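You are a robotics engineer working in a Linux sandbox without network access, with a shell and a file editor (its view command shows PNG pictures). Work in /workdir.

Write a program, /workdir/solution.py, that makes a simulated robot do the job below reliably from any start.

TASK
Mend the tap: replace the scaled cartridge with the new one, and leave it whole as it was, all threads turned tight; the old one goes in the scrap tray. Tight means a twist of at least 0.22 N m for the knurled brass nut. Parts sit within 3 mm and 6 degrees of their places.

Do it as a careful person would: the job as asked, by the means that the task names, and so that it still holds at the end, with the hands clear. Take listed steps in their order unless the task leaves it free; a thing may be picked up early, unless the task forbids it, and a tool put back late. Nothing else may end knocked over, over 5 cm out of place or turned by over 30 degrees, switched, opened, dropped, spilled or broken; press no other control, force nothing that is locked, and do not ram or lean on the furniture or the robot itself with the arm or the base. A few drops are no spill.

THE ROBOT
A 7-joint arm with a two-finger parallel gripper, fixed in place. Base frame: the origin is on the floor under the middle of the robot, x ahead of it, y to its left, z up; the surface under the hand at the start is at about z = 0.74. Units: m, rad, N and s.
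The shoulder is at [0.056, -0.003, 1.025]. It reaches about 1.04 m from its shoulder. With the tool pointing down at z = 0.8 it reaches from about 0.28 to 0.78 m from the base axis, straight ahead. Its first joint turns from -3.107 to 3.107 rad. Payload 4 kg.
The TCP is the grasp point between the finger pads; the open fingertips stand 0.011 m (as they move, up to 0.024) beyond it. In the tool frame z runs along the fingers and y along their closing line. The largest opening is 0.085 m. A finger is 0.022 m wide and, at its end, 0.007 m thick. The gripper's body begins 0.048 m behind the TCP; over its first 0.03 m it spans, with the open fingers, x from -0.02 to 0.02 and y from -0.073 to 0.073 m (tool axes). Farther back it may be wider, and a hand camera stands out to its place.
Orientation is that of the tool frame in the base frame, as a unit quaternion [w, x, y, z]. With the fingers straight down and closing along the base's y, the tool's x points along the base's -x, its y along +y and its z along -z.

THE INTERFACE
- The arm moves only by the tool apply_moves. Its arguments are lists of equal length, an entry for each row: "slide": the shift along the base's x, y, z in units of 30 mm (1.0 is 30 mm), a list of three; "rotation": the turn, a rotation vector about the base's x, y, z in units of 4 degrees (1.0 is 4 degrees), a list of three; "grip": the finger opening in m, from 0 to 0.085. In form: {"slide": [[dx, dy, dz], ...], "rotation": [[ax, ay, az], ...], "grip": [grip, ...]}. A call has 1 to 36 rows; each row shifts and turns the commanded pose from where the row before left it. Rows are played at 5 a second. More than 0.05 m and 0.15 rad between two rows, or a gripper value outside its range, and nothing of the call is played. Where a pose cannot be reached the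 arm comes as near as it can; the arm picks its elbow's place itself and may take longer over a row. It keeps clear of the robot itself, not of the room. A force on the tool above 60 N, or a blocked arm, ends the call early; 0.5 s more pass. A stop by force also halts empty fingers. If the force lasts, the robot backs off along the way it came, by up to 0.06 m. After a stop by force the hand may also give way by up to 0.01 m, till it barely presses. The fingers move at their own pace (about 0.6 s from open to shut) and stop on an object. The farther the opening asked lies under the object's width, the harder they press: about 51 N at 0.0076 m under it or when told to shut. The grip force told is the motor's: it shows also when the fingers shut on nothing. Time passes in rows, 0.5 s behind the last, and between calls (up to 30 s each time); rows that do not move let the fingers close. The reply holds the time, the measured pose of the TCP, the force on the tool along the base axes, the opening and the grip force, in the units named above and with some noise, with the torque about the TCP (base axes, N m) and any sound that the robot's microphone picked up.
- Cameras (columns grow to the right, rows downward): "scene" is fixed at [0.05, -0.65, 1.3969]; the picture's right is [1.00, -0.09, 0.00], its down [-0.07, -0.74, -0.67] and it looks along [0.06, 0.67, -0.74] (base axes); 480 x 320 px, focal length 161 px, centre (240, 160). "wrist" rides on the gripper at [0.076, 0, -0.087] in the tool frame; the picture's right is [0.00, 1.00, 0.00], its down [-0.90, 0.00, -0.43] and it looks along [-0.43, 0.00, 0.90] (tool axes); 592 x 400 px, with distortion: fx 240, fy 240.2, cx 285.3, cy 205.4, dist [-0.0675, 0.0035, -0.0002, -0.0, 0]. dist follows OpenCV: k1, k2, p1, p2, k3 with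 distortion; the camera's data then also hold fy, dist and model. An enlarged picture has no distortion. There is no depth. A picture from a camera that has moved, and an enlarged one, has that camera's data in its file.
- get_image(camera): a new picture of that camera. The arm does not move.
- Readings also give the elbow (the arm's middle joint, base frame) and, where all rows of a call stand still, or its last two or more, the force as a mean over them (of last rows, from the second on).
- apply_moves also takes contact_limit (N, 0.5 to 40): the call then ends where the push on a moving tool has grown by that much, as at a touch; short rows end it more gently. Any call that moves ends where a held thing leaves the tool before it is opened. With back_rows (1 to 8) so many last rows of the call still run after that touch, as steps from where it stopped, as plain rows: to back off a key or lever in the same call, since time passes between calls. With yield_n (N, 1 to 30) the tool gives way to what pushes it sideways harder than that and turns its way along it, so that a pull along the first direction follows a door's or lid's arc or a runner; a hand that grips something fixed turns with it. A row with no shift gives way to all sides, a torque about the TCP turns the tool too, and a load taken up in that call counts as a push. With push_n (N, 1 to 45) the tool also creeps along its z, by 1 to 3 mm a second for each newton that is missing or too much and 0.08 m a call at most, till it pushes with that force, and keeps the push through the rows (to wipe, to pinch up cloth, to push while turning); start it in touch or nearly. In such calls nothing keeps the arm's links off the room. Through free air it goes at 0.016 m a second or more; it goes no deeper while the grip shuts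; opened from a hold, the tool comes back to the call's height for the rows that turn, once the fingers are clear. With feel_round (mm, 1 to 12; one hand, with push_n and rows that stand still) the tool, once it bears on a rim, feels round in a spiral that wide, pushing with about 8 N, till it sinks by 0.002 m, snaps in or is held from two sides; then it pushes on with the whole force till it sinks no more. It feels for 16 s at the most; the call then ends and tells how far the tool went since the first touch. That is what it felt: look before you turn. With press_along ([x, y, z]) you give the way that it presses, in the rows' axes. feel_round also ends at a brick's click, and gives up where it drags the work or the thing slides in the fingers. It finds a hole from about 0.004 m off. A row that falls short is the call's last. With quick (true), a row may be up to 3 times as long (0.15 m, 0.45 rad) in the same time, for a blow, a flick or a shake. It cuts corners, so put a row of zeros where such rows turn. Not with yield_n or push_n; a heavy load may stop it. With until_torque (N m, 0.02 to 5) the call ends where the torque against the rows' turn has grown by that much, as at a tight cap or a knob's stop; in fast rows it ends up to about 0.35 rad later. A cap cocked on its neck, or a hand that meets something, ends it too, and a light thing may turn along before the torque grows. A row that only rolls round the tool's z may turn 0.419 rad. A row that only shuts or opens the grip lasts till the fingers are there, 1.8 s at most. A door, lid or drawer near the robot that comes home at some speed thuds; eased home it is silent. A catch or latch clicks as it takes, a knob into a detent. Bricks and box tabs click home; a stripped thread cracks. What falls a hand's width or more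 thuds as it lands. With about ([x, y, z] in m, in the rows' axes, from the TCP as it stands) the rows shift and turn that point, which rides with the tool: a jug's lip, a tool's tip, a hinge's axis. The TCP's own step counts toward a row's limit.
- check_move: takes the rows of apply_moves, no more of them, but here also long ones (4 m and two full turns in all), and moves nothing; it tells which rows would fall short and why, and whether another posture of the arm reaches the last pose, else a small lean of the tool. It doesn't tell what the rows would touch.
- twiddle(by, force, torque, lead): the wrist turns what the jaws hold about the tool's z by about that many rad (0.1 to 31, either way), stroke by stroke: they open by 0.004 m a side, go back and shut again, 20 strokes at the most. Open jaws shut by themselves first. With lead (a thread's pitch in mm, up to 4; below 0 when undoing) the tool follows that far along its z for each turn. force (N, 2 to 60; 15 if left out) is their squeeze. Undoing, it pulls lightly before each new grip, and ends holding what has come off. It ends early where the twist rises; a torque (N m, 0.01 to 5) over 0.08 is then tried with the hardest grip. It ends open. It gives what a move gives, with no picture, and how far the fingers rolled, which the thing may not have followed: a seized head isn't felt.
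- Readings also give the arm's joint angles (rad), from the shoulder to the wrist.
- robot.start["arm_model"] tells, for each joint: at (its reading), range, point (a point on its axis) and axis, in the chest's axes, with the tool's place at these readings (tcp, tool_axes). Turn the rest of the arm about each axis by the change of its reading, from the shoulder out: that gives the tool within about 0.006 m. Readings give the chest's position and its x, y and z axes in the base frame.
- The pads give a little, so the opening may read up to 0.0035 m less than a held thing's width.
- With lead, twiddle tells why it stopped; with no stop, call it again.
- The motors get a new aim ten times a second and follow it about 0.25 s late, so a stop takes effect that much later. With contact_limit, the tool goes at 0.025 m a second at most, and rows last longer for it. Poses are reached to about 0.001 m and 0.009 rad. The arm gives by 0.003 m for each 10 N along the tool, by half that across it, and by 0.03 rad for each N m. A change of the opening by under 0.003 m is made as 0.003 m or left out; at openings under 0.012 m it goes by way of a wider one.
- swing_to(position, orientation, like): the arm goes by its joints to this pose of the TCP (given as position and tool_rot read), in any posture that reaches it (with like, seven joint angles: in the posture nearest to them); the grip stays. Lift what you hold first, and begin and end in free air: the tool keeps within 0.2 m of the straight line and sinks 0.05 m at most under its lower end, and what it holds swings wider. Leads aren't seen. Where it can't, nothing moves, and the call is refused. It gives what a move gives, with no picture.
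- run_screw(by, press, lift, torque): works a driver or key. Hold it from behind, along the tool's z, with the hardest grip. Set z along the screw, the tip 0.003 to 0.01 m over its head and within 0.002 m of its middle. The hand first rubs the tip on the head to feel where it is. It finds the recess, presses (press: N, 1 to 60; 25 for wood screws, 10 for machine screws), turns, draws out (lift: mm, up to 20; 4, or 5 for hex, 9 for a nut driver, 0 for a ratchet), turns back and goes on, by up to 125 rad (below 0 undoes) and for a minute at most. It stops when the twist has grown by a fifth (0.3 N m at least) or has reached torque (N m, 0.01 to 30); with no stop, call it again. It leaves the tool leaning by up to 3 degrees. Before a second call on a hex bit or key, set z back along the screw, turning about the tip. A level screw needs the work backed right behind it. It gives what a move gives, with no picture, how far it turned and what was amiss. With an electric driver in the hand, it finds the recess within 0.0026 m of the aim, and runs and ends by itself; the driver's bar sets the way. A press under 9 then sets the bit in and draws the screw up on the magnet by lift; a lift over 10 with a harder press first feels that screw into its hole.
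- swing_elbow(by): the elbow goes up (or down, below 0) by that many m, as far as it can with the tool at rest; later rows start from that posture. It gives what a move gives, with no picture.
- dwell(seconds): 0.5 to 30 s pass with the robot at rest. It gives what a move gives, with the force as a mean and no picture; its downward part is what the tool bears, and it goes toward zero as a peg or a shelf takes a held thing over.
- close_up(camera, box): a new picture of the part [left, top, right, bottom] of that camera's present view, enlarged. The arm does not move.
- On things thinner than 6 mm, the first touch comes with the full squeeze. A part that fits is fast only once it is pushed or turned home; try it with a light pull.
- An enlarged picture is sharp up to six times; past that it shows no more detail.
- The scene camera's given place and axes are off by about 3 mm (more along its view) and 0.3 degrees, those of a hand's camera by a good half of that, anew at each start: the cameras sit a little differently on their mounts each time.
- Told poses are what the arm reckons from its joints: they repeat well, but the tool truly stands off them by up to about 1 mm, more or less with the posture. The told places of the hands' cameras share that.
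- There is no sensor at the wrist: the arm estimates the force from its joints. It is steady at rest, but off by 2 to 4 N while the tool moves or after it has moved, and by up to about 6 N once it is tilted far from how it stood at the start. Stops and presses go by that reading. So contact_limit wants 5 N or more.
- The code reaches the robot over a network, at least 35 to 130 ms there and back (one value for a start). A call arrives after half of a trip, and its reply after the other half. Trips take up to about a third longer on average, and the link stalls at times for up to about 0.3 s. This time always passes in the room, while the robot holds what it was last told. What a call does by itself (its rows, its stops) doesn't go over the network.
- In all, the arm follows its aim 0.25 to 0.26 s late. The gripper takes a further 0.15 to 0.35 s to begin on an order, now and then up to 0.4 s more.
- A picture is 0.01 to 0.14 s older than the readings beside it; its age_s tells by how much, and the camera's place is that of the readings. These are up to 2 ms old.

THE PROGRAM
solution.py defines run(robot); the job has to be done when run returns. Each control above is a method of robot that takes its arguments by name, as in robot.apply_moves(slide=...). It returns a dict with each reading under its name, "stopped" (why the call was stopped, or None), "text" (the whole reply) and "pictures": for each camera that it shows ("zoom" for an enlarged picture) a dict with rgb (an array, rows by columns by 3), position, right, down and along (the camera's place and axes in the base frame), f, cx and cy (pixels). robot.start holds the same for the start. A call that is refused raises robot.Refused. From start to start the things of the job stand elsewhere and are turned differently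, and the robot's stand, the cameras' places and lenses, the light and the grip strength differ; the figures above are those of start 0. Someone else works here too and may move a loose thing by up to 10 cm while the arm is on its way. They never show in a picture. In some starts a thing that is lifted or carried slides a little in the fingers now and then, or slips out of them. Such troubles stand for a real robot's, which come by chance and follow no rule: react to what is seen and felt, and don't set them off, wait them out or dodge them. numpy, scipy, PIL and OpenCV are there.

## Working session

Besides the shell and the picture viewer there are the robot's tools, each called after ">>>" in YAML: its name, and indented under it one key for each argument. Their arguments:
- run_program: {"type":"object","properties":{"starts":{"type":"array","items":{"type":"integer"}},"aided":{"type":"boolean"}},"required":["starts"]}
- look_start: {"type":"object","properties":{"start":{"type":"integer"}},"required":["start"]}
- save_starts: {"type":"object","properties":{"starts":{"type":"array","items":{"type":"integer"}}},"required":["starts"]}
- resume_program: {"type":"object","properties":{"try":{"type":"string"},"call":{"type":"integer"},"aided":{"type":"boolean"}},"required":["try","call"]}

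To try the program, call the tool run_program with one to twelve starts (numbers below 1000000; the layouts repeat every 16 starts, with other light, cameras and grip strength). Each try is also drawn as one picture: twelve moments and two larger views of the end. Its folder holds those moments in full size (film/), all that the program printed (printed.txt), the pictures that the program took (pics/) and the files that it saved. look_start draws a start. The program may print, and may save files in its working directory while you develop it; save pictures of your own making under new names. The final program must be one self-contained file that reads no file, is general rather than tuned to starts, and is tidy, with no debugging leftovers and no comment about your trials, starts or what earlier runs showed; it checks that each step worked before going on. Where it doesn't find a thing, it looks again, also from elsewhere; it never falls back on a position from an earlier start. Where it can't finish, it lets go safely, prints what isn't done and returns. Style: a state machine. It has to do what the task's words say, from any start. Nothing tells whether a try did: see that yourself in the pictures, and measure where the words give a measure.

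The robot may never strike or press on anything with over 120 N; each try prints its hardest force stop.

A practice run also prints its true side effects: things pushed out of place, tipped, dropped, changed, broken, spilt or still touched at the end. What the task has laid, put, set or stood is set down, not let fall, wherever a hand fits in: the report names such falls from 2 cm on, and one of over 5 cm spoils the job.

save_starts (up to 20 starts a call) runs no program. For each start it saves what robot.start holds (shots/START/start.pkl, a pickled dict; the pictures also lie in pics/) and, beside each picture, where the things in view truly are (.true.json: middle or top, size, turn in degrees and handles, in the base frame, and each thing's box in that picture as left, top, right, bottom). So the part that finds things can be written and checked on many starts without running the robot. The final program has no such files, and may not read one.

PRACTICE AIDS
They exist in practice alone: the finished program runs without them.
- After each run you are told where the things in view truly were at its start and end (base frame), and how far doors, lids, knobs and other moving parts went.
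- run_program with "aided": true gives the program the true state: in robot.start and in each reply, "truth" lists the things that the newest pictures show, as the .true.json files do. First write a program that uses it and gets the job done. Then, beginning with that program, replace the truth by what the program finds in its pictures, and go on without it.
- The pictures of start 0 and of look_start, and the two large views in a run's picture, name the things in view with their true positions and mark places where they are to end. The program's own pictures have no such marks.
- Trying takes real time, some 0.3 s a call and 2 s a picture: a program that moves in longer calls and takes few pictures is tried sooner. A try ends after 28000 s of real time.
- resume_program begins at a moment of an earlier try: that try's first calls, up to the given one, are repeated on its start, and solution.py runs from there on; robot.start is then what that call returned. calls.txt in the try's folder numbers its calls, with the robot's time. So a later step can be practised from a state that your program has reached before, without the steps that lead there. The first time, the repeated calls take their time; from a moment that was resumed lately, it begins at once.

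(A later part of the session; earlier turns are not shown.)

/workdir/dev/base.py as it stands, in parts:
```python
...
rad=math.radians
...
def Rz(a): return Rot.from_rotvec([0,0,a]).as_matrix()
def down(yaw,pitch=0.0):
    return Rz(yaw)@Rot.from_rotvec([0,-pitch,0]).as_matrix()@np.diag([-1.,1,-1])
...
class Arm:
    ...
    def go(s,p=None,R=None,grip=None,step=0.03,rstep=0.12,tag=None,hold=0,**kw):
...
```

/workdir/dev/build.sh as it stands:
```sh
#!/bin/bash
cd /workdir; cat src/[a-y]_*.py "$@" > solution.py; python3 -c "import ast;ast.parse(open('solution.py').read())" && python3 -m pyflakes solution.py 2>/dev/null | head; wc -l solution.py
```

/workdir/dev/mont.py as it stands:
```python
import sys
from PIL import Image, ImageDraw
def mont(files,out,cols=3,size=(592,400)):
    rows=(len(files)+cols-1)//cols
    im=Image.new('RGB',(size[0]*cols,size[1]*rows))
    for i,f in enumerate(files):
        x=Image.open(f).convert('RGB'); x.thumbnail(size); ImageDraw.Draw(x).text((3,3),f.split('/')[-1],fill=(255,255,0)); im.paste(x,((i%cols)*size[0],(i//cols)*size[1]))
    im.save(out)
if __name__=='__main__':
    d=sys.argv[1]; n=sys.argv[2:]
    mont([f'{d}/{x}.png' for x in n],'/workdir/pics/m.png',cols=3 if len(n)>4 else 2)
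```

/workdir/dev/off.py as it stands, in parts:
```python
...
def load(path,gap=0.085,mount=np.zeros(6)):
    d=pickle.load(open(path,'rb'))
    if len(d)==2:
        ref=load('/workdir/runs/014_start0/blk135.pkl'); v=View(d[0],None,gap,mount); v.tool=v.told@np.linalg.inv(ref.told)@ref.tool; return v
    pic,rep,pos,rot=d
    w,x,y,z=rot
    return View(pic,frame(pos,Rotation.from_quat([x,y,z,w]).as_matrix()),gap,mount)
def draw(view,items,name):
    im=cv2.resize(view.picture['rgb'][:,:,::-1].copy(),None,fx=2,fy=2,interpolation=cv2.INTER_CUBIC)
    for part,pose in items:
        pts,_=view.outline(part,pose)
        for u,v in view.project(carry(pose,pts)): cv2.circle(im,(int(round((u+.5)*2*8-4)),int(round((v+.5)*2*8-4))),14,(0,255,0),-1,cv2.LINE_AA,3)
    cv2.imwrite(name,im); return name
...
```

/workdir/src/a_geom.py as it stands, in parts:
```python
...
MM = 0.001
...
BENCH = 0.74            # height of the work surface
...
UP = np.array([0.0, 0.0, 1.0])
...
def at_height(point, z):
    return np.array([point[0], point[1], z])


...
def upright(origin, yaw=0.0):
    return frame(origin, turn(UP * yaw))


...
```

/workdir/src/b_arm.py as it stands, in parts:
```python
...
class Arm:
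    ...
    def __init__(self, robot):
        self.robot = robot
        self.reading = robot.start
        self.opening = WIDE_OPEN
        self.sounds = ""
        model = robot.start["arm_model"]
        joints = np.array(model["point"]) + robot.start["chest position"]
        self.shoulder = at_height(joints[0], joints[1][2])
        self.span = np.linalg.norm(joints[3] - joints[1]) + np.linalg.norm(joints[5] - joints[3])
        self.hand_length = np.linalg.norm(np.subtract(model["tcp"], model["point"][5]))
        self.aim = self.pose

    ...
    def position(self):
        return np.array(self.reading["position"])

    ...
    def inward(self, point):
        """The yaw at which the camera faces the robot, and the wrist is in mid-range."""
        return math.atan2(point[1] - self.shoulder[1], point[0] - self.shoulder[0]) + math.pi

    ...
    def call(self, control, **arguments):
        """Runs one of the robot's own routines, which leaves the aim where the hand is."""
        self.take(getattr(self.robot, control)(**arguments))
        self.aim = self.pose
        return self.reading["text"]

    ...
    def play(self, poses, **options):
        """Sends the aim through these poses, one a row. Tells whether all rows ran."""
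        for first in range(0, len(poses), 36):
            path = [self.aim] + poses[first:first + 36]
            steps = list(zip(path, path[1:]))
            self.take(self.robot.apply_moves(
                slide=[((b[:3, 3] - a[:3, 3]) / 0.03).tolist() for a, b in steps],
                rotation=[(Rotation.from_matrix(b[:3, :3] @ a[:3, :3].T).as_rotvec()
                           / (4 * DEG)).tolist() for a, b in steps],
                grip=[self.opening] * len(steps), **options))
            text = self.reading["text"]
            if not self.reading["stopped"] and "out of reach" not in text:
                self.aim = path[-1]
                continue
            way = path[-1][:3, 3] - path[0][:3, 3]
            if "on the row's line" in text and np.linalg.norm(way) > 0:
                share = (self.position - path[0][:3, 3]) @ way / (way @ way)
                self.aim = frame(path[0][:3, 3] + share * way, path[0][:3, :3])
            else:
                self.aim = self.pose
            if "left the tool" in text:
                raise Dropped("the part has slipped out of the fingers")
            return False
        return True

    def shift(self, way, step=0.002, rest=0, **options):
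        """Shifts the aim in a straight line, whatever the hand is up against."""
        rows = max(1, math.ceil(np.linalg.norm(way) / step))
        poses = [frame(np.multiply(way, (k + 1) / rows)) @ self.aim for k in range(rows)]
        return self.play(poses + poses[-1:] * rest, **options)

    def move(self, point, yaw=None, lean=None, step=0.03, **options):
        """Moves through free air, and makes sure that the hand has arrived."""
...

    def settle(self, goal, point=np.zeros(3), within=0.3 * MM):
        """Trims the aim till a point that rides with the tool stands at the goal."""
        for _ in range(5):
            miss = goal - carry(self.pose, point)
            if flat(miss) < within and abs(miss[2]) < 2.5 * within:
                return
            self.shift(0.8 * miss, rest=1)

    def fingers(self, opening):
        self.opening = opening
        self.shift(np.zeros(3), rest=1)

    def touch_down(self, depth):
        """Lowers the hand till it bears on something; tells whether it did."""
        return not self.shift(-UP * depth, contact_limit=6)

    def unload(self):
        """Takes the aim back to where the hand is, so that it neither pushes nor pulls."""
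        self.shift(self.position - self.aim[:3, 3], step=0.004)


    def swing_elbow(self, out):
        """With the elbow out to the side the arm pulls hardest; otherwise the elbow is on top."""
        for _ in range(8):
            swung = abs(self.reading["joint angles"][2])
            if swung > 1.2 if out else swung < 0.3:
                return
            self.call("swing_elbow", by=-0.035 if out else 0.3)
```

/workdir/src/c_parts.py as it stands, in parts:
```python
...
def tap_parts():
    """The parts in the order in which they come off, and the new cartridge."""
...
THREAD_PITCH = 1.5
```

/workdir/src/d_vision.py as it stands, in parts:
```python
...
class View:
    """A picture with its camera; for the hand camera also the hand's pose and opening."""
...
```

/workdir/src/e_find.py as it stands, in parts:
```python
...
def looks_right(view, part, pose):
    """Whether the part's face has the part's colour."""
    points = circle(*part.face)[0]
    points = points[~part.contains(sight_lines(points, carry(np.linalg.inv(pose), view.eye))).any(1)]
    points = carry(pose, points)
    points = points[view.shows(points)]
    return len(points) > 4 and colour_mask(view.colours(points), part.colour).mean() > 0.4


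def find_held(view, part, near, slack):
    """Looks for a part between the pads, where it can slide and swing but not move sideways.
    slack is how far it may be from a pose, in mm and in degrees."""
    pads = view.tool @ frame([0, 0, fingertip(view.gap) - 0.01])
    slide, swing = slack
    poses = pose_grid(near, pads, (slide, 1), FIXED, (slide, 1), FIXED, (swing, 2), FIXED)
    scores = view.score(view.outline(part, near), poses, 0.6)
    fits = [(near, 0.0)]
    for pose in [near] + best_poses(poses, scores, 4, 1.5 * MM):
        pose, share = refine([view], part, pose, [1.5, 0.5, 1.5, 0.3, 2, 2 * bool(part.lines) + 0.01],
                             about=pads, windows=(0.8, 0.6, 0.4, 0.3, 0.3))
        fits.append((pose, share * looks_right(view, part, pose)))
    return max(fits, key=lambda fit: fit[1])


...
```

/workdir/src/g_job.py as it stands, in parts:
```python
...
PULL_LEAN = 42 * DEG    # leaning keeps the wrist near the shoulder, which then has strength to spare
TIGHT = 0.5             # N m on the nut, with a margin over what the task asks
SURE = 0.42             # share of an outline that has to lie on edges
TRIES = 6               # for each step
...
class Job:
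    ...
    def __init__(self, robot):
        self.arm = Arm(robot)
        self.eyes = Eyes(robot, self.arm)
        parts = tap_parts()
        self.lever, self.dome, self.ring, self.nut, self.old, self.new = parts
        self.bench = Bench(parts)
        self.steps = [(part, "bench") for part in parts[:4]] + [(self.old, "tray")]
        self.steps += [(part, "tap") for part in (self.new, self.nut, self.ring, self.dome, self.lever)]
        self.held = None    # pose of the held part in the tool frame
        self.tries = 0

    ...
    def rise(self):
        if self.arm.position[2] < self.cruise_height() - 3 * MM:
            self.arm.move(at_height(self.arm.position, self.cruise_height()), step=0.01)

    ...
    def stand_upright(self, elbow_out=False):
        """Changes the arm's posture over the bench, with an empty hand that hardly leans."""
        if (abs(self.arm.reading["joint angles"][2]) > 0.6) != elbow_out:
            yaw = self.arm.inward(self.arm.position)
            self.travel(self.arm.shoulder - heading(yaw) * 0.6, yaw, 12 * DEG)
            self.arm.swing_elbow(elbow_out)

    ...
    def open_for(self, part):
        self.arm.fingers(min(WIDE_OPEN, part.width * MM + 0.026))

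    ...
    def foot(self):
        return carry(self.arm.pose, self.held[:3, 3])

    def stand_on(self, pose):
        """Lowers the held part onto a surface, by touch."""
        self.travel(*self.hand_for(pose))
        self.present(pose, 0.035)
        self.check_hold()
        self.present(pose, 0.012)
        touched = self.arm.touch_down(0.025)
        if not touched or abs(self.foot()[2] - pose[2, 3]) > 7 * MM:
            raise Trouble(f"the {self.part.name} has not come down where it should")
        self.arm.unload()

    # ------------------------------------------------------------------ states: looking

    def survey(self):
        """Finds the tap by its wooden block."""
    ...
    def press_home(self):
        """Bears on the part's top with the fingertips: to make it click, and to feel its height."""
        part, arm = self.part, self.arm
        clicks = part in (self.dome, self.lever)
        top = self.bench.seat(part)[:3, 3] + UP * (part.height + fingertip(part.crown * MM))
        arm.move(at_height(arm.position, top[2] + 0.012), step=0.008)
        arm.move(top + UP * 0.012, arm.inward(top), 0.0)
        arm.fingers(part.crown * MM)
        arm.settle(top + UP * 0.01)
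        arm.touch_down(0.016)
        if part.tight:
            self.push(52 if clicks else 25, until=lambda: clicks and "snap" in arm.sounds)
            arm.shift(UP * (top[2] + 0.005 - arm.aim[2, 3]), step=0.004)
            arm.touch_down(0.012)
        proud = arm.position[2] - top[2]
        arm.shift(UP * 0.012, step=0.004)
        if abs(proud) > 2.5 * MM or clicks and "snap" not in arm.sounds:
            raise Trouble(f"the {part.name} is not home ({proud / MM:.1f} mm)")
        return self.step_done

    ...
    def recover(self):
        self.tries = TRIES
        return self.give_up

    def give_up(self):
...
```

```bash
cd /workdir; head -32 runs/015_start0/printed.txt; sed -n '1,400p' runs/015_start0/log.txt | awk '$1>=20 && $1<=42 || $1>=150 && $1<=166 || $1>=200 && $1<=228 || $1>=268' | cut -c1-190
```

```text
survey lever #0 0s
measure_tap lever #4 6s
    v01_stand_new (324.7 -443.4 740.5) y149.6 t0.0 0.89 T(323 -442 740) y149 t0
    tap (452.3 -453.0 740.0) y135.2 t0.0 mount [-1.9  2.7 -2.1] [-0.21  0.03  0.14] tray (272.1 -579.1 744.0) y45.0 t0.0
grip_fitted lever #19 28s
     #31 heard: pop Fz -1.7
    v02_held_lever (452.4 -452.9 898.1) y135.1 t0.5 d -0.0 -0.2 0.2 0.60 T(429 -429 898) y-225 t0
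park lever #33 48s
    v03_held_lever (461.7 -283.8 773.1) y145.0 t0.1 d -0.6 0.2 1.1 0.57 T(435 -264 773) y-215 t1
grip_fitted dome #41 62s
     #47 heard: pop Fz 2.7
    v04_held_dome (453.5 -454.9 901.1) y135.1 t1.6 d 3.7 -0.0 -1.2 0.81 T(453 -453 898) y-224 t0
park dome #49 75s
    v05_held_dome (557.2 -298.8 773.5) y153.1 t0.2 d -0.2 0.2 -0.3 0.79 T(557 -297 770) y-206 t1
grip_fitted limit ring #57 89s
     #59 out of reach, approached as far as the arm can: row 1 Fz -0.2
     #60 out of reach, approached as far as the arm can: row 1 Fz -0.5
    v06_held_limit (451.9 -453.5 899.4) y135.2 t0.1 d 0.0 0.0 0.0 0.00 T(452 -453 899) y-225 t0
    v07_held_limit (451.3 -452.7 898.6) y135.7 t26.7 d -0.9 -0.1 0.7 0.34 T(452 -453 899) y-225 t0
park limit ring #69 107s
    v08_held_limit (221.8 -412.3 776.1) y116.0 t0.5 d 0.8 -0.2 -0.1 0.77 T(222 -411 776) y-244 t0
grip_fitted nut #77 122s
     #89 stopped: it has come off its thread and is still held Fz -1.8
    v09_held_nut (452.4 -451.9 901.8) y135.2 t0.5 d 1.2 -0.2 -3.2 0.72 T(453 -452 902) y-41 t0
park nut #92 264s
    v10_held_nut (526.4 -187.9 776.6) y-17.2 t0.1 d 0.1 -0.0 -0.1 0.76 T(526 -187 776) y-193 t0
grip_fitted old cartridge #100 282s
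    v11_held_old (450.5 -452.7 853.0) y-44.5 t1.1 d 0.4 0.4 -0.7 0.90 T(453 -453 852) y-45 t1
scrap old cartridge #122 310s
    v12_held_old (262.8 -582.4 780.0) y-70.6 t0.3 d 0.5 0.0 -0.6 0.75 T(264 -583 778) y-71 t1
     #134 out of reach, approached as far as the arm can: row 1 Fz -0.2
pick new cartridge #136 329s
20 apply_moves  d 80.6 -137.3 0.0 p 368.4 -518.0 929.5 F -0.1 -1.4 -1.0 M 0.14 -0.06 0.0 g 85.1 j3 0.05
21 apply_moves  d -0.2 3.1 0.3 p 368.4 -514.3 928.9 F 1.3 -0.6 -0.7 M -0.06 0.1 -0.03 g 85.1 j3 0.06
22 swing_elbow {'by': -0.035} d 0.0 0.0 0.0 p 368.4 -513.3 929.1 F -0.2 -1.5 0.6 M 0.15 -0.08 0.01 g 85.1 j3 0.86
23 swing_elbow {'by': -0.035} d 0.0 0.0 0.0 p 368.1 -513.8 929.5 F 1.4 0.1 -0.2 M -0.04 0.17 -0.1 g 85.1 j3 1.15
24 swing_elbow {'by': -0.035} d 0.0 0.0 0.0 p 368.2 -514.0 929.6 F -0.4 -0.4 0.0 M -0.05 -0.05 -0.11 g 85.1 j3 1.38
25 apply_moves  d 0.0 0.0 0.0 p 368.1 -514.1 929.7 F -0.3 -0.3 0.1 M -0.07 -0.05 -0.12 g 73.3 j3 1.38
26 apply_moves  d 78.1 66.9 0.2 p 446.8 -446.8 929.3 F 0.7 -2.8 1.0 M -0.05 0.15 0.24 g 73.3 j3 1.32
27 apply_moves {'contact_limit': 12} d 0.0 0.0 -34.5 p 445.9 -446.9 894.6 F 1.1 1.2 1.0 M -0.24 0.25 -0.29 g 73.3 j3 1.27
28 apply_moves  d 0.0 0.0 0.0 p 446.4 -446.6 895.0 F 0.5 0.6 0.6 M -0.14 0.12 -0.27 g 46.9 j3 1.26
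29 apply_moves  d 0.0 0.0 4.0 p 446.5 -446.6 895.0 F -0.2 0.2 -10.2 M -0.14 0.14 -0.28 g 46.9 j3 1.26
30 apply_moves  d 0.0 0.0 4.0 p 446.5 -446.6 895.1 F -1.6 1.6 -21.3 M 0.0 0.17 -0.28 g 46.9 j3 1.27
31 apply_moves  d 0.0 0.0 4.0 p 446.6 -446.5 907.8 F 3.0 -0.5 -1.7 M -0.2 0.22 0.07 g 46.9 j3 1.28 heard: pop
32 apply_moves  d 0.3 0.6 16.7 p 447.1 -446.6 923.8 F 0.2 0.6 -0.7 M -0.34 0.11 -0.1 g 46.9 j3 1.30
34 apply_moves  d 8.2 168.5 0.0 p 454.6 -278.1 924.3 F 0.9 -1.0 -3.6 M -0.13 -0.14 -0.01 g 46.9 j3 1.45
35 apply_moves  d 0.0 0.0 -123.9 p 455.1 -278.0 800.0 F 1.7 -2.2 -2.0 M -0.03 0.0 0.07 g 46.9 j3 1.20
37 apply_moves  d -0.3 0.4 -21.9 p 453.8 -277.0 777.8 F 1.9 -0.7 -0.8 M -0.04 0.18 0.02 g 46.9 j3 1.15
38 apply_moves {'contact_limit': 6} d 0.0 0.0 -25.0 p 454.8 -277.7 765.2 F 2.2 -3.6 0.1 M 0.19 0.14 0.21 g 46.9 j3 1.12 stopped in row 10: the force on the tool changed by as much as was ask
39 apply_moves  d 0.3 -0.1 0.0 p 454.8 -277.7 765.2 F 2.1 -3.6 0.0 M 0.18 0.15 0.21 g 46.9 j3 1.12
40 apply_moves  d 0.0 0.0 0.0 p 454.9 -277.7 765.3 F 2.4 -3.4 -0.2 M 0.17 0.16 0.2 g 73.3 j3 1.12
41 apply_moves  d 0.1 0.0 158.8 p 455.1 -277.4 924.0 F 2.1 -1.1 -0.9 M -0.16 0.15 0.01 g 73.3 j3 1.47
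42 apply_moves  d 0.0 0.0 0.0 p 455.1 -277.5 923.8 F 2.6 -0.4 0.3 M -0.1 0.33 -0.01 g 80.1 j3 1.47
150 apply_moves  d 127.4 -10.3 0.0 p 451.3 -452.6 935.3 F -0.1 -0.9 1.0 M -0.04 -0.07 -0.27 g 8.8 j3 0.07
152 apply_moves  d 0.4 -0.2 -6.2 p 451.6 -452.5 928.7 F 0.9 -2.4 -0.4 M 0.26 0.24 -0.1 g 8.8 j3 0.07
153 apply_moves {'contact_limit': 6} d 0.0 0.0 -45.0 p 451.9 -452.6 915.5 F -0.2 0.3 0.2 M -0.2 0.01 0.08 g 8.8 j3 0.07 stopped in row 10: the force on the tool changed by as much as was ask
154 apply_moves  d 0.0 0.0 -3.0 p 451.9 -452.6 915.5 F -1.2 1.4 4.9 M -0.15 0.06 0.08 g 8.8 j3 0.07
155 apply_moves  d 0.0 0.0 -3.0 p 452.1 -452.8 914.5 F -1.3 1.4 6.9 M -0.01 0.1 0.14 g 8.8 j3 0.07
156 apply_moves  d 0.0 0.0 -3.0 p 452.5 -452.6 911.0 F -1.4 0.1 7.9 M 0.27 0.0 0.11 g 8.8 j3 0.07
157 apply_moves  d 0.0 0.0 -3.0 p 452.6 -452.8 909.6 F -1.8 0.1 10.2 M 0.36 0.02 0.02 g 8.8 j3 0.07
158 apply_moves  d 0.0 0.0 -3.0 p 452.4 -453.0 908.6 F -2.4 0.6 13.1 M 0.4 0.03 0.04 g 8.8 j3 0.07
159 apply_moves  d 0.0 0.0 -3.0 p 452.6 -452.6 905.8 F -2.9 1.0 12.5 M 0.34 -0.08 0.02 g 8.8 j3 0.07
160 apply_moves  d 0.0 0.0 -3.0 p 452.7 -452.8 902.8 F -3.7 1.2 12.8 M 0.29 -0.25 -0.05 g 8.8 j3 0.07
161 apply_moves  d 0.0 0.0 -3.0 p 453.0 -452.8 899.9 F -3.2 1.8 11.0 M 0.24 -0.15 -0.12 g 8.8 j3 0.07
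162 apply_moves  d 0.0 0.0 -3.0 p 452.7 -453.0 897.1 F -2.2 0.1 10.2 M 0.39 -0.01 -0.02 g 8.8 j3 0.07
163 apply_moves  d 0.0 0.0 -3.0 p 452.7 -452.9 893.9 F -1.9 -0.2 10.4 M 0.43 0.0 -0.07 g 8.8 j3 0.07
164 apply_moves  d 0.0 0.0 -3.0 p 452.6 -453.1 891.4 F -1.5 1.2 11.3 M 0.28 0.14 -0.06 g 8.8 j3 0.07
165 apply_moves  d 0.7 -0.0 8.9 p 452.7 -453.1 891.4 F -0.6 -1.1 -0.9 M 0.15 -0.09 -0.05 g 8.8 j3 0.07
166 apply_moves  d 0.0 0.0 0.0 p 452.8 -453.1 891.3 F -0.9 -0.8 -1.0 M 0.1 0.06 -0.08 g 34.8 j3 0.07
200 apply_moves  d 0.5 0.0 139.5 p 525.7 -188.0 923.9 F 0.4 -1.1 -1.8 M 0.05 0.12 0.02 g 48.4 j3 -0.06
201 apply_moves  d -74.9 -264.5 0.0 p 451.9 -452.4 924.0 F -1.9 0.1 -0.1 M -0.18 -0.16 -0.19 g 48.4 j3 0.10
203 apply_moves  d 0.0 -0.1 -9.4 p 451.8 -452.4 914.2 F -0.2 -0.9 0.4 M -0.01 0.0 -0.01 g 48.4 j3 0.10
204 apply_moves {'contact_limit': 6} d 0.0 0.0 -66.7 p 451.6 -451.9 870.0 F -1.6 -0.3 0.0 M -0.02 -0.23 -0.07 g 48.4 j3 0.10 stopped in row 26: the force on the tool changed by as much as wa
205 apply_moves {'push_n': 10, 'feel_round': 3, 'press_along': [0, 0, -1]} d 0.0 0.0 0.0 p 452.8 -452.7 860.3 F -0.9 -1.7 1.2 M 0.15 -0.16 -0.06 g 48.4 j3 0.10 the tool went since the first 
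206 apply_moves  d 0.0 0.0 0.0 p 452.8 -452.7 860.3 F -0.9 -1.8 0.9 M 0.15 -0.16 -0.06 g 48.4 j3 0.10
207 apply_moves  d 0.0 0.0 0.0 p 452.8 -452.7 860.4 F -1.3 -1.1 0.7 M 0.1 -0.19 -0.03 g 74.4 j3 0.10
208 apply_moves  d -0.5 -0.3 1.2 p 452.8 -452.7 861.6 F 0.2 -0.6 0.1 M -0.01 0.02 -0.07 g 74.4 j3 0.10
209 apply_moves  d -0.4 -0.2 -0.1 p 451.7 -453.7 861.8 F 1.1 -1.0 -0.7 M 0.03 0.18 -0.09 g 74.4 j3 0.10
210 apply_moves  d 0.4 0.6 -0.2 p 452.8 -452.8 861.4 F 1.6 0.2 0.6 M -0.15 0.35 -0.13 g 74.4 j3 0.10
211 apply_moves  d -0.4 -0.1 0.1 p 451.4 -452.7 861.2 F 1.7 -0.9 -0.4 M 0.05 0.36 -0.05 g 74.4 j3 0.10
212 apply_moves  d 0.7 -0.2 0.3 p 452.9 -452.7 861.4 F 0.4 -1.4 -0.5 M 0.09 0.17 -0.04 g 74.4 j3 0.10
213 apply_moves  d -0.5 -0.2 0.1 p 452.8 -452.7 861.5 F 0.5 -1.4 -0.5 M 0.1 0.17 -0.04 g 74.4 j3 0.10
214 twiddle {'by': 6.283185307179586, 'force': 30, 'lead': 1.5, 'torque': 0.5} d 0.0 0.0 0.0 p 452.8 -452.8 860.1 F -0.2 -0.9 -0.1 M 0.07 0.0 0.01 g 71.5 j3 0.83 fingers rolled: 6.283 stroke
215 twiddle {'by': 6.283185307179586, 'force': 30, 'lead': 1.5, 'torque': 0.5} d 0.0 0.0 0.0 p 452.4 -452.1 858.8 F -0.7 -0.4 -0.5 M -0.01 -0.14 -0.05 g 71.5 j3 0.84 fingers rolled: 6.283 st
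216 twiddle {'by': 6.283185307179586, 'force': 30, 'lead': 1.5, 'torque': 0.5} d 0.0 0.0 0.0 p 452.8 -452.8 857.8 F -0.6 -1.0 0.8 M 0.13 -0.01 -0.02 g 71.5 j3 0.84 fingers rolled: 6.283 stro
217 twiddle {'by': 6.283185307179586, 'force': 30, 'lead': 1.5, 'torque': 0.5} d 0.0 0.0 0.0 p 452.8 -453.0 858.1 F -1.6 0.8 1.3 M -0.18 -0.43 0.13 g 71.5 j3 0.14 fingers rolled: 0.017 strok
218 apply_moves  d 0.0 0.0 28.6 p 452.9 -453.0 886.8 F -0.6 0.6 0.0 M -0.16 -0.11 -0.07 g 71.5 j3 0.14
219 apply_moves  d -0.5 0.0 0.0 p 453.0 -452.9 886.4 F -0.9 -3.1 -0.6 M 0.39 -0.15 0.02 g 71.5 j3 0.13
220 apply_moves  d 0.0 0.0 0.0 p 453.0 -452.9 886.4 F -0.9 -3.0 -0.6 M 0.37 -0.17 0.02 g 28.4 j3 0.13
221 apply_moves  d -0.6 -0.1 -1.4 p 451.8 -452.6 885.4 F -2.7 -1.5 -0.1 M 0.19 -0.43 0.06 g 28.4 j3 0.13
222 apply_moves  d 0.4 -0.3 -0.6 p 452.7 -453.0 884.2 F -1.9 -1.9 0.1 M 0.24 -0.27 0.08 g 28.4 j3 0.13
223 apply_moves  d -0.4 0.0 0.4 p 451.5 -453.7 885.2 F -0.9 -1.8 -0.5 M 0.25 -0.1 -0.04 g 28.4 j3 0.13
224 apply_moves  d 0.6 0.6 -0.4 p 452.7 -452.5 884.6 F -1.0 -1.2 0.3 M 0.18 -0.08 0.01 g 28.4 j3 0.13
225 apply_moves  d -0.4 -0.4 0.1 p 451.3 -453.6 884.4 F 0.3 -1.0 1.0 M 0.15 0.05 -0.04 g 28.4 j3 0.13
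226 apply_moves {'contact_limit': 6} d 0.0 0.0 -16.0 p 451.7 -452.8 874.5 F -0.2 -1.8 0.4 M 0.16 -0.01 -0.1 g 28.4 j3 0.13 stopped in row 8: the force on the tool changed by as much as was a
227 apply_moves  d 0.0 0.0 12.0 p 452.3 -453.0 886.3 F -1.6 -1.2 0.1 M 0.01 -0.2 -0.19 g 28.4 j3 0.13
228 apply_moves  d 0.4 0.2 37.5 p 452.2 -452.9 924.4 F -1.8 -1.4 2.1 M 0.07 -0.2 -0.04 g 28.4 j3 0.14
268 apply_moves  d -0.1 -0.1 -10.1 p 452.5 -452.6 914.5 F -1.3 0.0 -0.6 M -0.03 -0.24 -0.03 g 53.9 j3 0.16
269 apply_moves  d -1.1 0.3 -0.5 p 450.5 -452.7 914.8 F -1.0 -0.4 -0.9 M 0.1 -0.15 -0.06 g 53.9 j3 0.16
270 apply_moves  d 0.5 0.4 -0.7 p 451.0 -451.5 913.1 F -0.7 -0.5 -0.5 M 0.08 -0.15 0.0 g 53.9 j3 0.16
271 apply_moves  d 0.1 -0.6 0.7 p 450.9 -452.8 914.3 F -0.5 0.5 0.3 M -0.07 -0.06 0.0 g 53.9 j3 0.16
272 apply_moves  d 0.2 0.4 -0.3 p 450.9 -452.7 914.3 F -0.4 0.4 0.2 M -0.07 -0.07 0.0 g 53.9 j3 0.16
273 apply_moves  d 0.2 0.4 -0.3 p 452.1 -451.7 914.2 F -1.0 -0.5 -0.1 M 0.02 -0.15 -0.07 g 53.9 j3 0.16
274 apply_moves {'contact_limit': 6} d 0.0 0.0 -71.0 p 452.0 -452.2 852.0 F 1.8 -0.1 0.5 M 0.05 0.23 -0.07 g 53.9 j3 0.15 stopped in row 34: the force on the tool changed by as much as was a
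275 apply_moves  d 0.7 -0.7 0.0 p 452.0 -452.2 852.0 F 1.7 -0.2 0.0 M 0.06 0.23 -0.09 g 53.9 j3 0.15
276 apply_moves  d 0.0 0.0 0.0 p 452.4 -452.4 852.2 F 0.7 -0.7 1.0 M 0.09 0.06 -0.09 g 80.7 j3 0.15
277 apply_moves  d 0.4 -0.2 50.4 p 452.9 -452.2 902.5 F -0.5 -0.1 1.5 M -0.02 -0.14 -0.08 g 80.7 j3 0.16
278 apply_moves  d -0.1 -0.6 0.0 p 452.8 -453.3 902.4 F -0.8 -0.7 1.4 M 0.07 -0.18 -0.07 g 80.7 j3 0.16
279 apply_moves  d 0.0 0.0 0.0 p 452.6 -453.5 902.2 F 1.2 -1.2 -0.4 M 0.21 0.08 -0.03 g 30.8 j3 0.16
280 apply_moves  d -0.3 0.4 -1.4 p 452.4 -452.5 901.0 F -0.2 -0.2 -0.3 M 0.0 -0.03 -0.05 g 30.8 j3 0.16
281 apply_moves  d -0.1 -0.4 -0.5 p 452.6 -453.6 900.3 F 0.2 -0.1 0.2 M 0.01 0.02 -0.03 g 30.8 j3 0.16
282 apply_moves  d -0.3 0.5 0.1 p 452.8 -452.3 900.4 F -0.7 0.3 -0.3 M -0.06 -0.1 0.02 g 31.2 j3 0.16
283 apply_moves  d -0.4 -0.5 0.0 p 451.6 -453.4 900.4 F -1.0 0.3 -0.3 M -0.03 -0.16 -0.01 g 31.2 j3 0.16
284 apply_moves  d 0.5 0.3 0.0 p 453.0 -452.4 900.5 F -0.9 0.8 -0.5 M -0.16 -0.07 0.01 g 31.2 j3 0.16
285 apply_moves {'contact_limit': 6} d 0.0 0.0 -16.0 p 452.4 -452.8 891.5 F -0.7 -0.5 -0.3 M -0.19 0.04 -0.04 g 31.2 j3 0.16 stopped in row 8: the force on the tool changed by as much as was
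286 apply_moves  d 0.0 0.0 -3.0 p 452.5 -453.0 891.4 F -1.3 0.3 3.1 M -0.2 0.07 -0.04 g 31.2 j3 0.16
287 apply_moves  d 0.0 0.0 -3.0 p 452.6 -453.2 891.2 F -2.4 1.5 7.3 M -0.18 0.11 -0.04 g 31.2 j3 0.16
288 apply_moves  d 0.0 0.0 -3.0 p 452.7 -453.3 891.1 F -3.7 2.8 11.7 M -0.14 0.12 -0.03 g 31.2 j3 0.16
289 apply_moves  d 0.0 0.0 -3.0 p 452.5 -453.4 891.1 F -3.5 3.5 15.5 M -0.04 0.13 -0.01 g 31.7 j3 0.16
290 apply_moves  d 0.0 0.0 -3.0 p 452.6 -453.4 891.0 F -5.1 3.2 18.2 M -0.03 0.16 0.01 g 31.7 j3 0.16
291 apply_moves  d 0.0 0.0 -3.0 p 452.5 -453.5 890.8 F -4.5 3.5 22.1 M -0.01 0.14 -0.01 g 31.9 j3 0.16
292 apply_moves  d 0.0 0.0 -3.0 p 452.6 -454.2 890.9 F -6.8 4.6 26.7 M 0.06 -0.03 -0.04 g 29.7 j3 0.15
293 apply_moves  d 0.0 0.0 -3.0 p 452.6 -454.3 890.9 F -7.6 6.2 30.7 M 0.14 -0.01 -0.04 g 29.7 j3 0.15
294 apply_moves  d 0.0 0.0 -3.0 p 452.3 -453.5 890.2 F -9.4 7.7 34.1 M 0.08 0.16 -0.02 g 29.3 j3 0.16 heard: snap
295 apply_moves  d 0.0 0.0 30.9 p 452.0 -452.6 895.1 F -0.6 -0.1 -1.4 M -0.05 -0.17 -0.08 g 31.2 j3 0.16 stopped in row 8: the held thing left the tool; the commanded pose is now the measure
```

View /workdir/runs/015_start0/film.png

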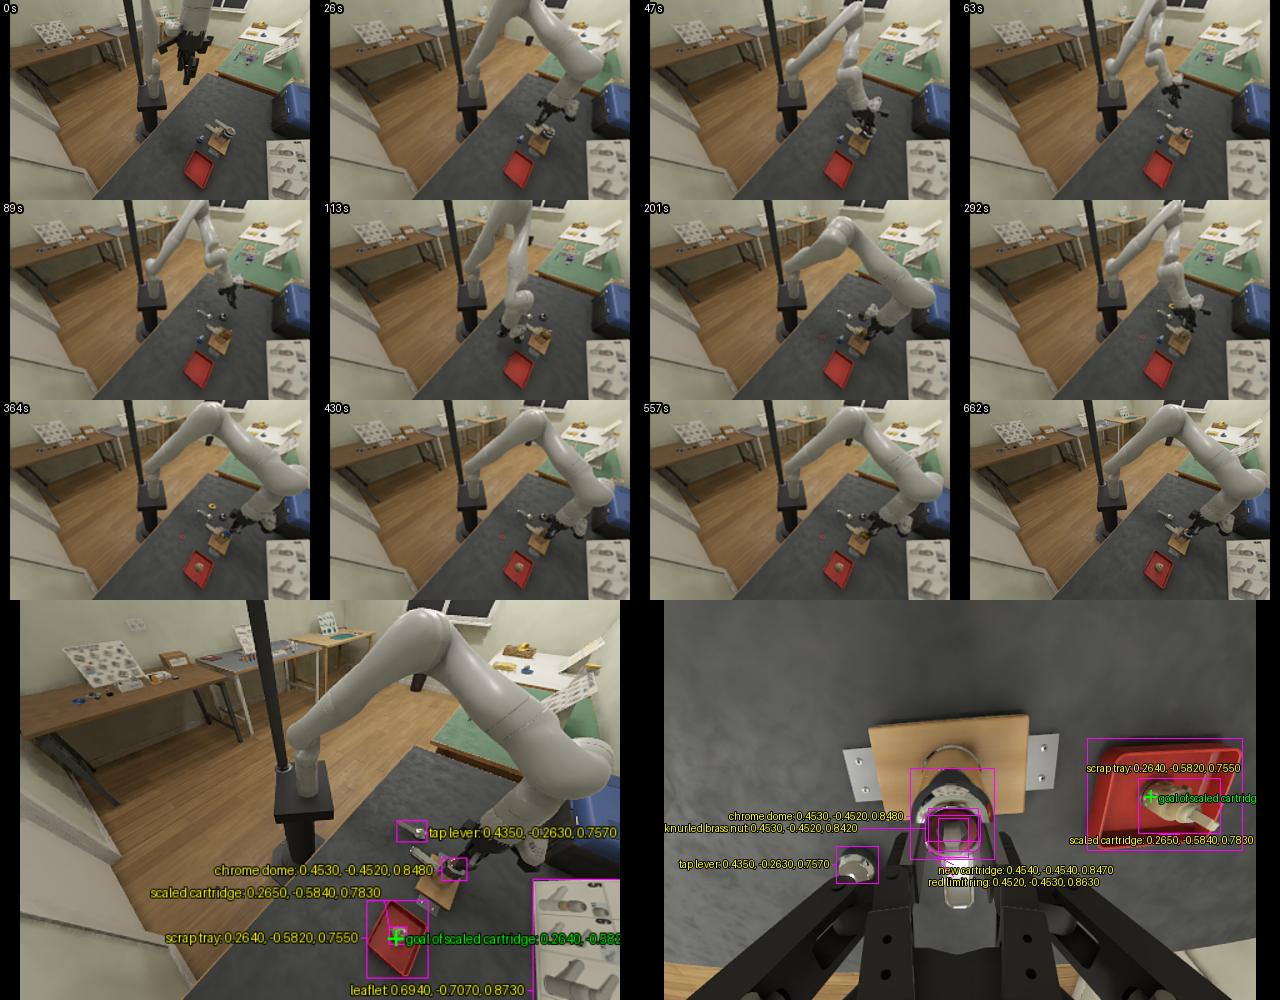

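```bash
cd /workdir; cat >> dev/off.py <<'E'
PARTS={p.name:p for p in tap_parts()}
def lv(path):
    d=pickle.load(open(path,'rb')); pic=dict(d['picture'],rgb=cv2.imdecode(d['png'],1)[:,:,::-1])
    return View(pic,d['tool'],d['gap'],d['mount']),PARTS[d['part']],d
E
cat > dev/show.py <<'E'
exec(open('/workdir/dev/off.py').read())
out=[]
for a in sys.argv[1:]:
    run,_,nums=a.partition(':')
    for n in nums.split(','):
        for f in sorted(glob.glob(f'/workdir/runs/{run}*/v{n}*.pkl')):
            v,part,d=lv(f); out.append(draw(v,[(part,d['pose'])],'/workdir/pics/%s_%s.png'%(f.split('/')[-2],f.split('/')[-1][:-4])))
mont(out,'/workdir/pics/m.png',cols=3 if len(out)<10 else 4,size=(592,400) if len(out)<10 else (460,311))
E
python3 dev/show.py 015:02,04,06,09,11,24; awk '$1>=57 && $1<=63 || $1>=132 && $1<=136' runs/015_start0/log.txt | cut -c1-220; grep twiddle runs/015_start0/log.txt | cut -d'}' -f2 | cut -c1-220; head -3 runs/015_start0/calls.txt; sed -n '217,219p' runs/015_start0/calls.txt | cut -c1-100
```

```text
57 apply_moves  d 0.6 1.1 158.0 p 552.3 -291.7 924.7 F 1.8 -1.1 -0.6 M -0.18 0.11 -0.01 g 80.7 j3 1.29
58 apply_moves  d 24.0 -13.1 0.0 p 576.1 -304.8 924.3 F -0.7 -2.3 -0.5 M 0.15 -0.02 -0.13 g 80.7 j3 1.28
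59 swing_elbow {'by': 0.3} d 0.0 0.0 0.0 p 576.5 -304.9 924.3 F 2.3 -1.8 -0.2 M 0.11 0.34 -0.04 g 80.7 j3 0.43 out of reach, approached as far as the arm can: row 1
60 swing_elbow {'by': 0.3} d 0.0 0.0 0.0 p 576.4 -304.8 924.3 F -0.2 -0.2 -0.5 M -0.23 -0.03 -0.06 g 80.7 j3 0.21 out of reach, approached as far as the arm can: row 1
61 apply_moves  d 0.0 0.0 0.0 p 576.4 -304.8 924.2 F -0.2 -0.2 -0.5 M -0.23 -0.03 -0.06 g 53.7 j3 0.21
62 apply_moves  d -124.1 -148.2 -0.3 p 452.2 -453.2 924.3 F 1.1 -1.6 1.2 M 0.17 0.24 -0.08 g 53.7 j3 0.29
63 apply_moves {'contact_limit': 12} d 0.0 0.0 -40.1 p 452.6 -453.1 883.7 F 1.5 -1.7 -0.9 M 0.08 0.31 -0.1 g 53.7 j3 0.28
132 apply_moves  d 0.1 -0.1 49.4 p 259.5 -571.9 877.8 F 1.9 -1.3 -0.3 M -0.01 0.11 -0.24 g 34.8 j3 1.30
133 apply_moves  d -2.2 5.5 0.0 p 257.0 -566.2 877.1 F 0.7 -0.7 0.5 M -0.12 0.24 -0.12 g 34.8 j3 1.37
134 swing_elbow {'by': 0.3} d 0.0 0.0 0.0 p 257.4 -566.6 877.6 F 0.6 -2.4 -0.2 M 0.39 0.21 -0.06 g 34.8 j3 0.10 out of reach, approached as far as the arm can: row 1
135 apply_moves  d -19.0 56.1 0.4 p 238.1 -510.1 878.4 F -1.1 0.0 0.1 M -0.03 -0.07 -0.17 g 34.8 j3 0.12
 d 0.0 0.0 0.0 p 452.6 -452.8 858.2 F -1.0 -0.3 -0.8 M -0.04 -0.04 0.0 g 72.8 j3 -0.51 fingers rolled: -6.283 strokes: 3
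 d 0.0 0.0 0.0 p 452.4 -452.6 859.4 F -1.6 -1.3 0.3 M 0.16 -0.24 -0.18 g 72.8 j3 -0.53 fingers rolled: -6.283 strokes: 3
 d 0.0 0.0 0.0 p 452.4 -452.3 860.6 F 0.2 -0.7 -1.3 M -0.02 0.12 -0.01 g 72.8 j3 -0.53 fingers rolled: -6.283 strokes: 3
 d 0.0 0.0 0.0 p 452.4 -451.8 865.1 F -1.2 0.1 -1.8 M -0.06 -0.23 -0.18 g 48.4 j3 -0.53 fingers rolled: -3.142 strokes: 2 stopped: it has come off its thread and is still held
 d 0.0 0.0 0.0 p 452.8 -452.8 860.1 F -0.2 -0.9 -0.1 M 0.07 0.0 0.01 g 71.5 j3 0.83 fingers rolled: 6.283 strokes: 3
 d 0.0 0.0 0.0 p 452.4 -452.1 858.8 F -0.7 -0.4 -0.5 M -0.01 -0.14 -0.05 g 71.5 j3 0.84 fingers rolled: 6.283 strokes: 3
 d 0.0 0.0 0.0 p 452.8 -452.8 857.8 F -0.6 -1.0 0.8 M 0.13 -0.01 -0.02 g 71.5 j3 0.84 fingers rolled: 6.283 strokes: 3
 d 0.0 0.0 0.0 p 452.8 -453.0 858.1 F -1.6 0.8 1.3 M -0.18 -0.43 0.13 g 71.5 j3 0.14 fingers rolled: 0.017 strokes: 2 stopped: the twist at the wrist rose to the torque asked for
1 0.1 s get_image
2 5.6 s apply_moves
3 5.7 s get_image
217 551.6 s twiddle
218 553.1 s apply_moves
219 553.9 s apply_moves
```

View /workdir/pics/m.png

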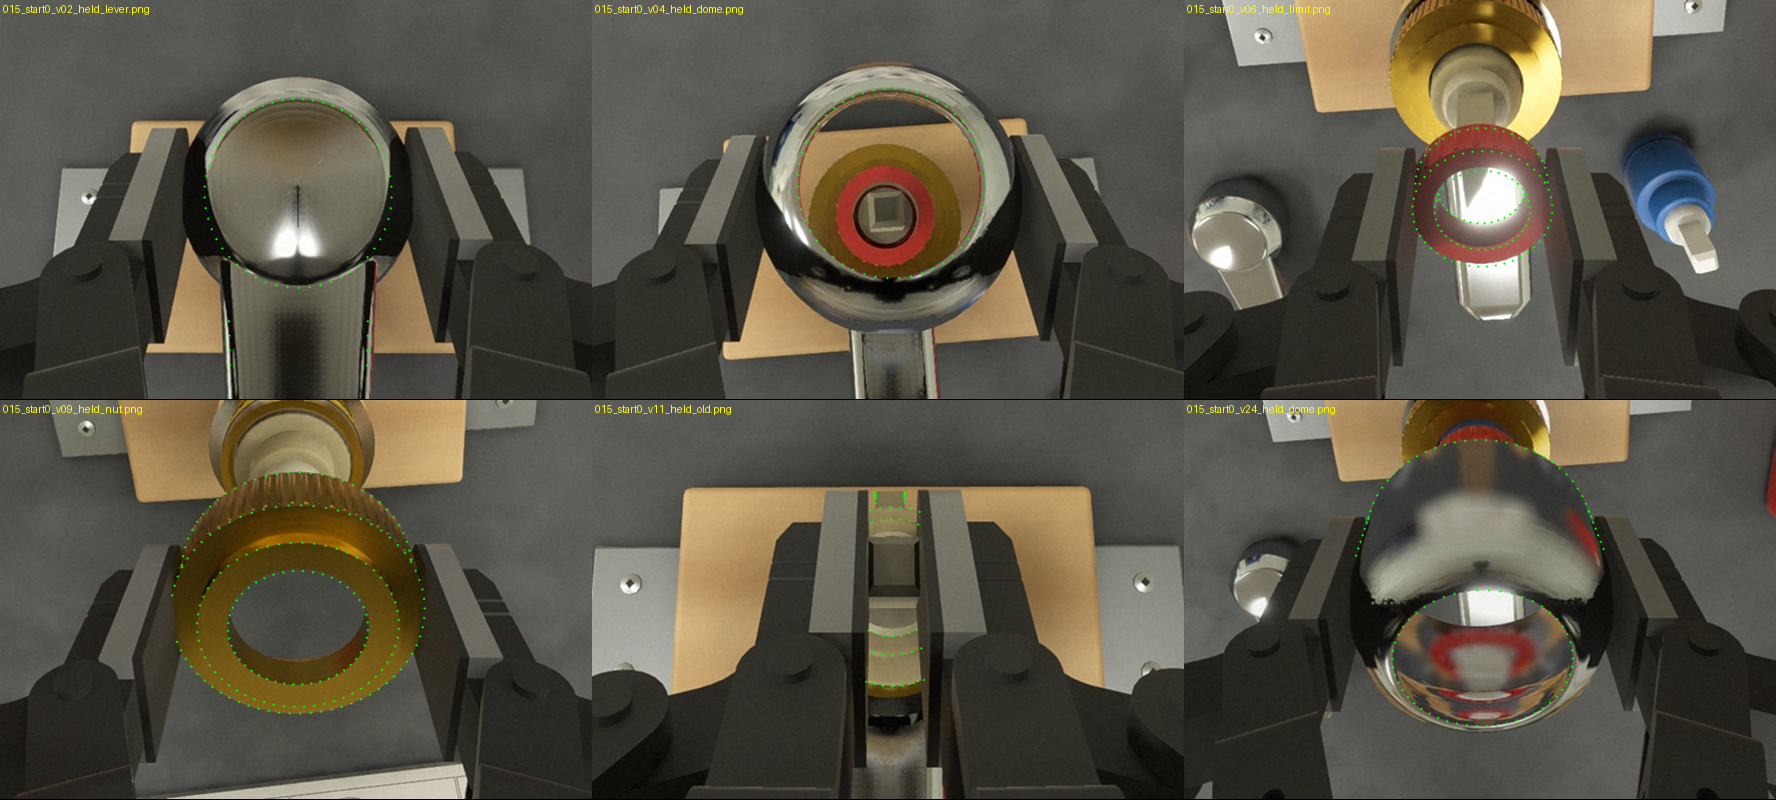

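```bash
cd /workdir; cat > dev/e2.py <<'E'
def run(robot):
    a=Arm(robot); a.grip=0.072
    T=np.array([0.4526,-0.4528,0.856])
    a.go(T,down(rad(165)),rstep=0.1)
    def nut():
        for t in robot.get_image(camera='wrist')['truth']:
            if 'nut' in t['name']: return t['yaw']
    def roll(d,n,look=True):
        out=[]
        for i in range(n):
            a.go(R=Rz(rad(d))@a.cR,hold=2)
            out.append('%.1f/%.2f'%(np.degrees(a.yaw),a.last['moment'][2])+('/%s'%nut() if look and i%2 else '')+(' HEARD' if 'heard' in a.last['text'] else ''))
        print(d,*out)
    roll(-2,5,False); roll(2,4,False); roll(-2,3,False)
    a.go(grip=0.0,hold=2,tag='grip'); print(nut())
    roll(-1.5,DOWN); roll(1.5,UPN)
E
(cat dev/base.py; echo "DOWN=20;UPN=0"; cat dev/e2.py) > solution.py
```

```text
(no output)
```

>>> resume_program:
  try: "015_start0"
  call: 217
  aided: true

```text
start 0: the program ran to its end; ended at 593 s after 45 calls; force stops 0; side effects: wt nut is still touched; picture: runs/016_start0/film.png
truly, at the start (base frame, m): new cartridge middle [0.323, -0.442, 0.779], turned 59.0 degrees; chrome dome middle [0.453, -0.452, 0.848], turned -135.0 degrees; tap lever middle [0.429, -0.429, 0.886], turned -135.0 degrees; scrap tray top [0.264, -0.582, 0.744], turned -135.0 degrees
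truly, at the end (base frame, m): new cartridge middle [0.454, -0.454, 0.847], turned -136.0 degrees; red limit ring middle [0.222, -0.41, 0.745], turned -154.0 degrees; knurled brass nut middle [0.453, -0.452, 0.842], turned -139.0 degrees; chrome dome middle [0.558, -0.297, 0.759], turned -116.0 degrees; tap lever middle [0.435, -0.263, 0.757], turned -125.0 degrees; scaled cartridge middle [0.265, -0.584, 0.783], turned -161.0 degrees; scrap tray top [0.264, -0.582, 0.744], turned -135.0 degrees; scrap tray middle [0.264, -0.582, 0.755], turned -135.0 degrees; leaflet middle [0.694, -0.707, 0.873], turned -129.0 degrees
truly, parts that move: plumbing tool box lid turns from 0 (shut) to 105 (open) degrees: -0 at the start, -0 to -0 on the way, -0 at the end
-2 162.8/-0.23 160.8/-0.15 158.8/-0.11 157.0/-0.06 154.8/-0.11
2 156.7/-0.11 158.7/-0.11 160.7/-0.20 162.9/-0.14
-2 160.8/-0.06 159.0/-0.08 156.9/-0.01
grip 569s p 453.1 -452.9 856.2 e -0.5 0.1 -0.2 yaw 156.8 tl -0.0 -0.1 F 0.6 0.9 -1.4 M -0.66 0.26 -0.32 g 48.8 50.5
-132.0
-1.5 156.1/0.29 154.3/0.40/-132.0 152.3/-0.23 151.1/0.28/-132.0 150.1/0.17 149.0/0.57/-133.0 147.6/0.82 146.3/0.91/-134.0 145.0/1.01 143.5/0.84/-136.0 141.8/1.20 140.7/1.15/-137.0 139.0/1.19 137.3/0.94/-138.0 135.7/0.69 134.4/0.85/-138.0 132.6/0.83 131.0/0.36/-138.0 129.2/0.54 127.5/0.43/-139.0
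1.5
```

```bash
cd /workdir; python3 - <<'E'
import re
p='src/b_arm.py'; s=open(p).read()
i=s.index("    def settle("); j=s.index("    def fingers(")
s=s[:i]+s[j:]
s=s.replace("""        self.sounds = ""
        model""","""        self.sounds = ""
        self.held = None    # pose of the held part in the tool frame
        model""")
s=s.replace("""if "left the tool" in text:""","""if "left the tool" in text and self.held is not None:""")
i=s.index("    def swing_elbow(")
s=s[:i]+'''    def elbow_is(self, out):
        """With the elbow out to the side the arm pulls hardest; otherwise the elbow is on top."""
        swung = abs(self.reading["joint angles"][2])
        return swung > 1.1 if out else swung < 0.45

    def swing_elbow(self, out):
        for _ in range(8):
            if not self.elbow_is(out):
                self.call("swing_elbow", by=-0.035 if out else 0.3)
'''
open(p,'w').write(s)

p='src/e_find.py'; s=open(p).read()
s=s.replace("""windows=(0.8, 0.6, 0.4, 0.3, 0.3))
        fits.append((pose, share * looks_right(view, part, pose)))""","""windows=(0.8, 0.6, 0.4, 0.3, 0.3))
        fits.append((pose, share))""").replace("part.colour).mean() > 0.4","part.colour).mean() > 0.3")
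open(p,'w').write(s)

p='src/g_job.py'; s=open(p).read()
s=re.sub(r"\n +arm\.settle\(.*\)","",s)
s=s.replace("        self.held = None    # pose of the held part in the tool frame\n","").replace("self.held","self.arm.held")
s=s.replace("TIGHT = 0.5 ","TIGHT = 0.65")
s=s.replace("""if (abs(self.arm.reading["joint angles"][2]) > 0.6) != elbow_out:""","if not self.arm.elbow_is(elbow_out):")
s=s.replace("""        for _ in range(5):
            text = arm.call("twiddle", by=2 * math.pi, force=30, lead=THREAD_PITCH, torque=TIGHT)
            arm.opening = arm.gap
            if "rose to the torque" in text:
""","""        for _ in range(7):
            text = arm.call("twiddle", by=2 * math.pi, force=30, lead=THREAD_PITCH, torque=TIGHT)
            arm.opening = arm.gap
            if "rose to the torque" in text and abs(arm.reading["fingers rolled"]) < 0.3:
""")
s=s.replace("""            arm.shift(UP * (top[2] + 0.005 - arm.aim[2, 3]), step=0.004)
            arm.touch_down(0.012)
        proud = arm.position[2] - top[2]
        arm.shift(UP * 0.012, step=0.004)
""","""            arm.unload()
        proud = arm.position[2] - top[2]
        print("    proud %.1f" % (proud / MM))
        arm.move(top + UP * 0.012, step=0.004)
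""")
s=s.replace("""        arm.move(top + UP * 0.012, arm.inward(top), 0.0)
        arm.fingers(part.crown * MM)
        arm.touch_down(0.016)""","""        arm.move(top + UP * 0.012, arm.inward(top), 0.0)
        arm.fingers(part.crown * MM)
        arm.touch_down(0.018)""")
s=s.replace("""        self.tries = TRIES
        return self.give_up
""","""        \"\"\"Gets the hand clear, and goes on from where the part now is.\"\"\"
        part, arm = self.part, self.arm
        arm.unload()
        if self.bench.plan is None:
            return self.survey
        if part.place == "hand" and arm.gap > part.width * MM - 3.5 * MM:
            self.rise()
            return self.scrap if self.goal == "tray" else self.park
        if part.place == "hand":
            part.place, part.pose = "bench", upright(at_height(self.foot(), BENCH))
        arm.held = None
        self.open_for(part)
        self.rise()
        if part.place == "tap" and self.goal == "tap":
            return self.screw_on if part is self.nut else self.press_home
        return self.next_step
""")
open(p,'w').write(s)
E
dev/build.sh dev/tail.py
```

```text
1322 solution.py
```

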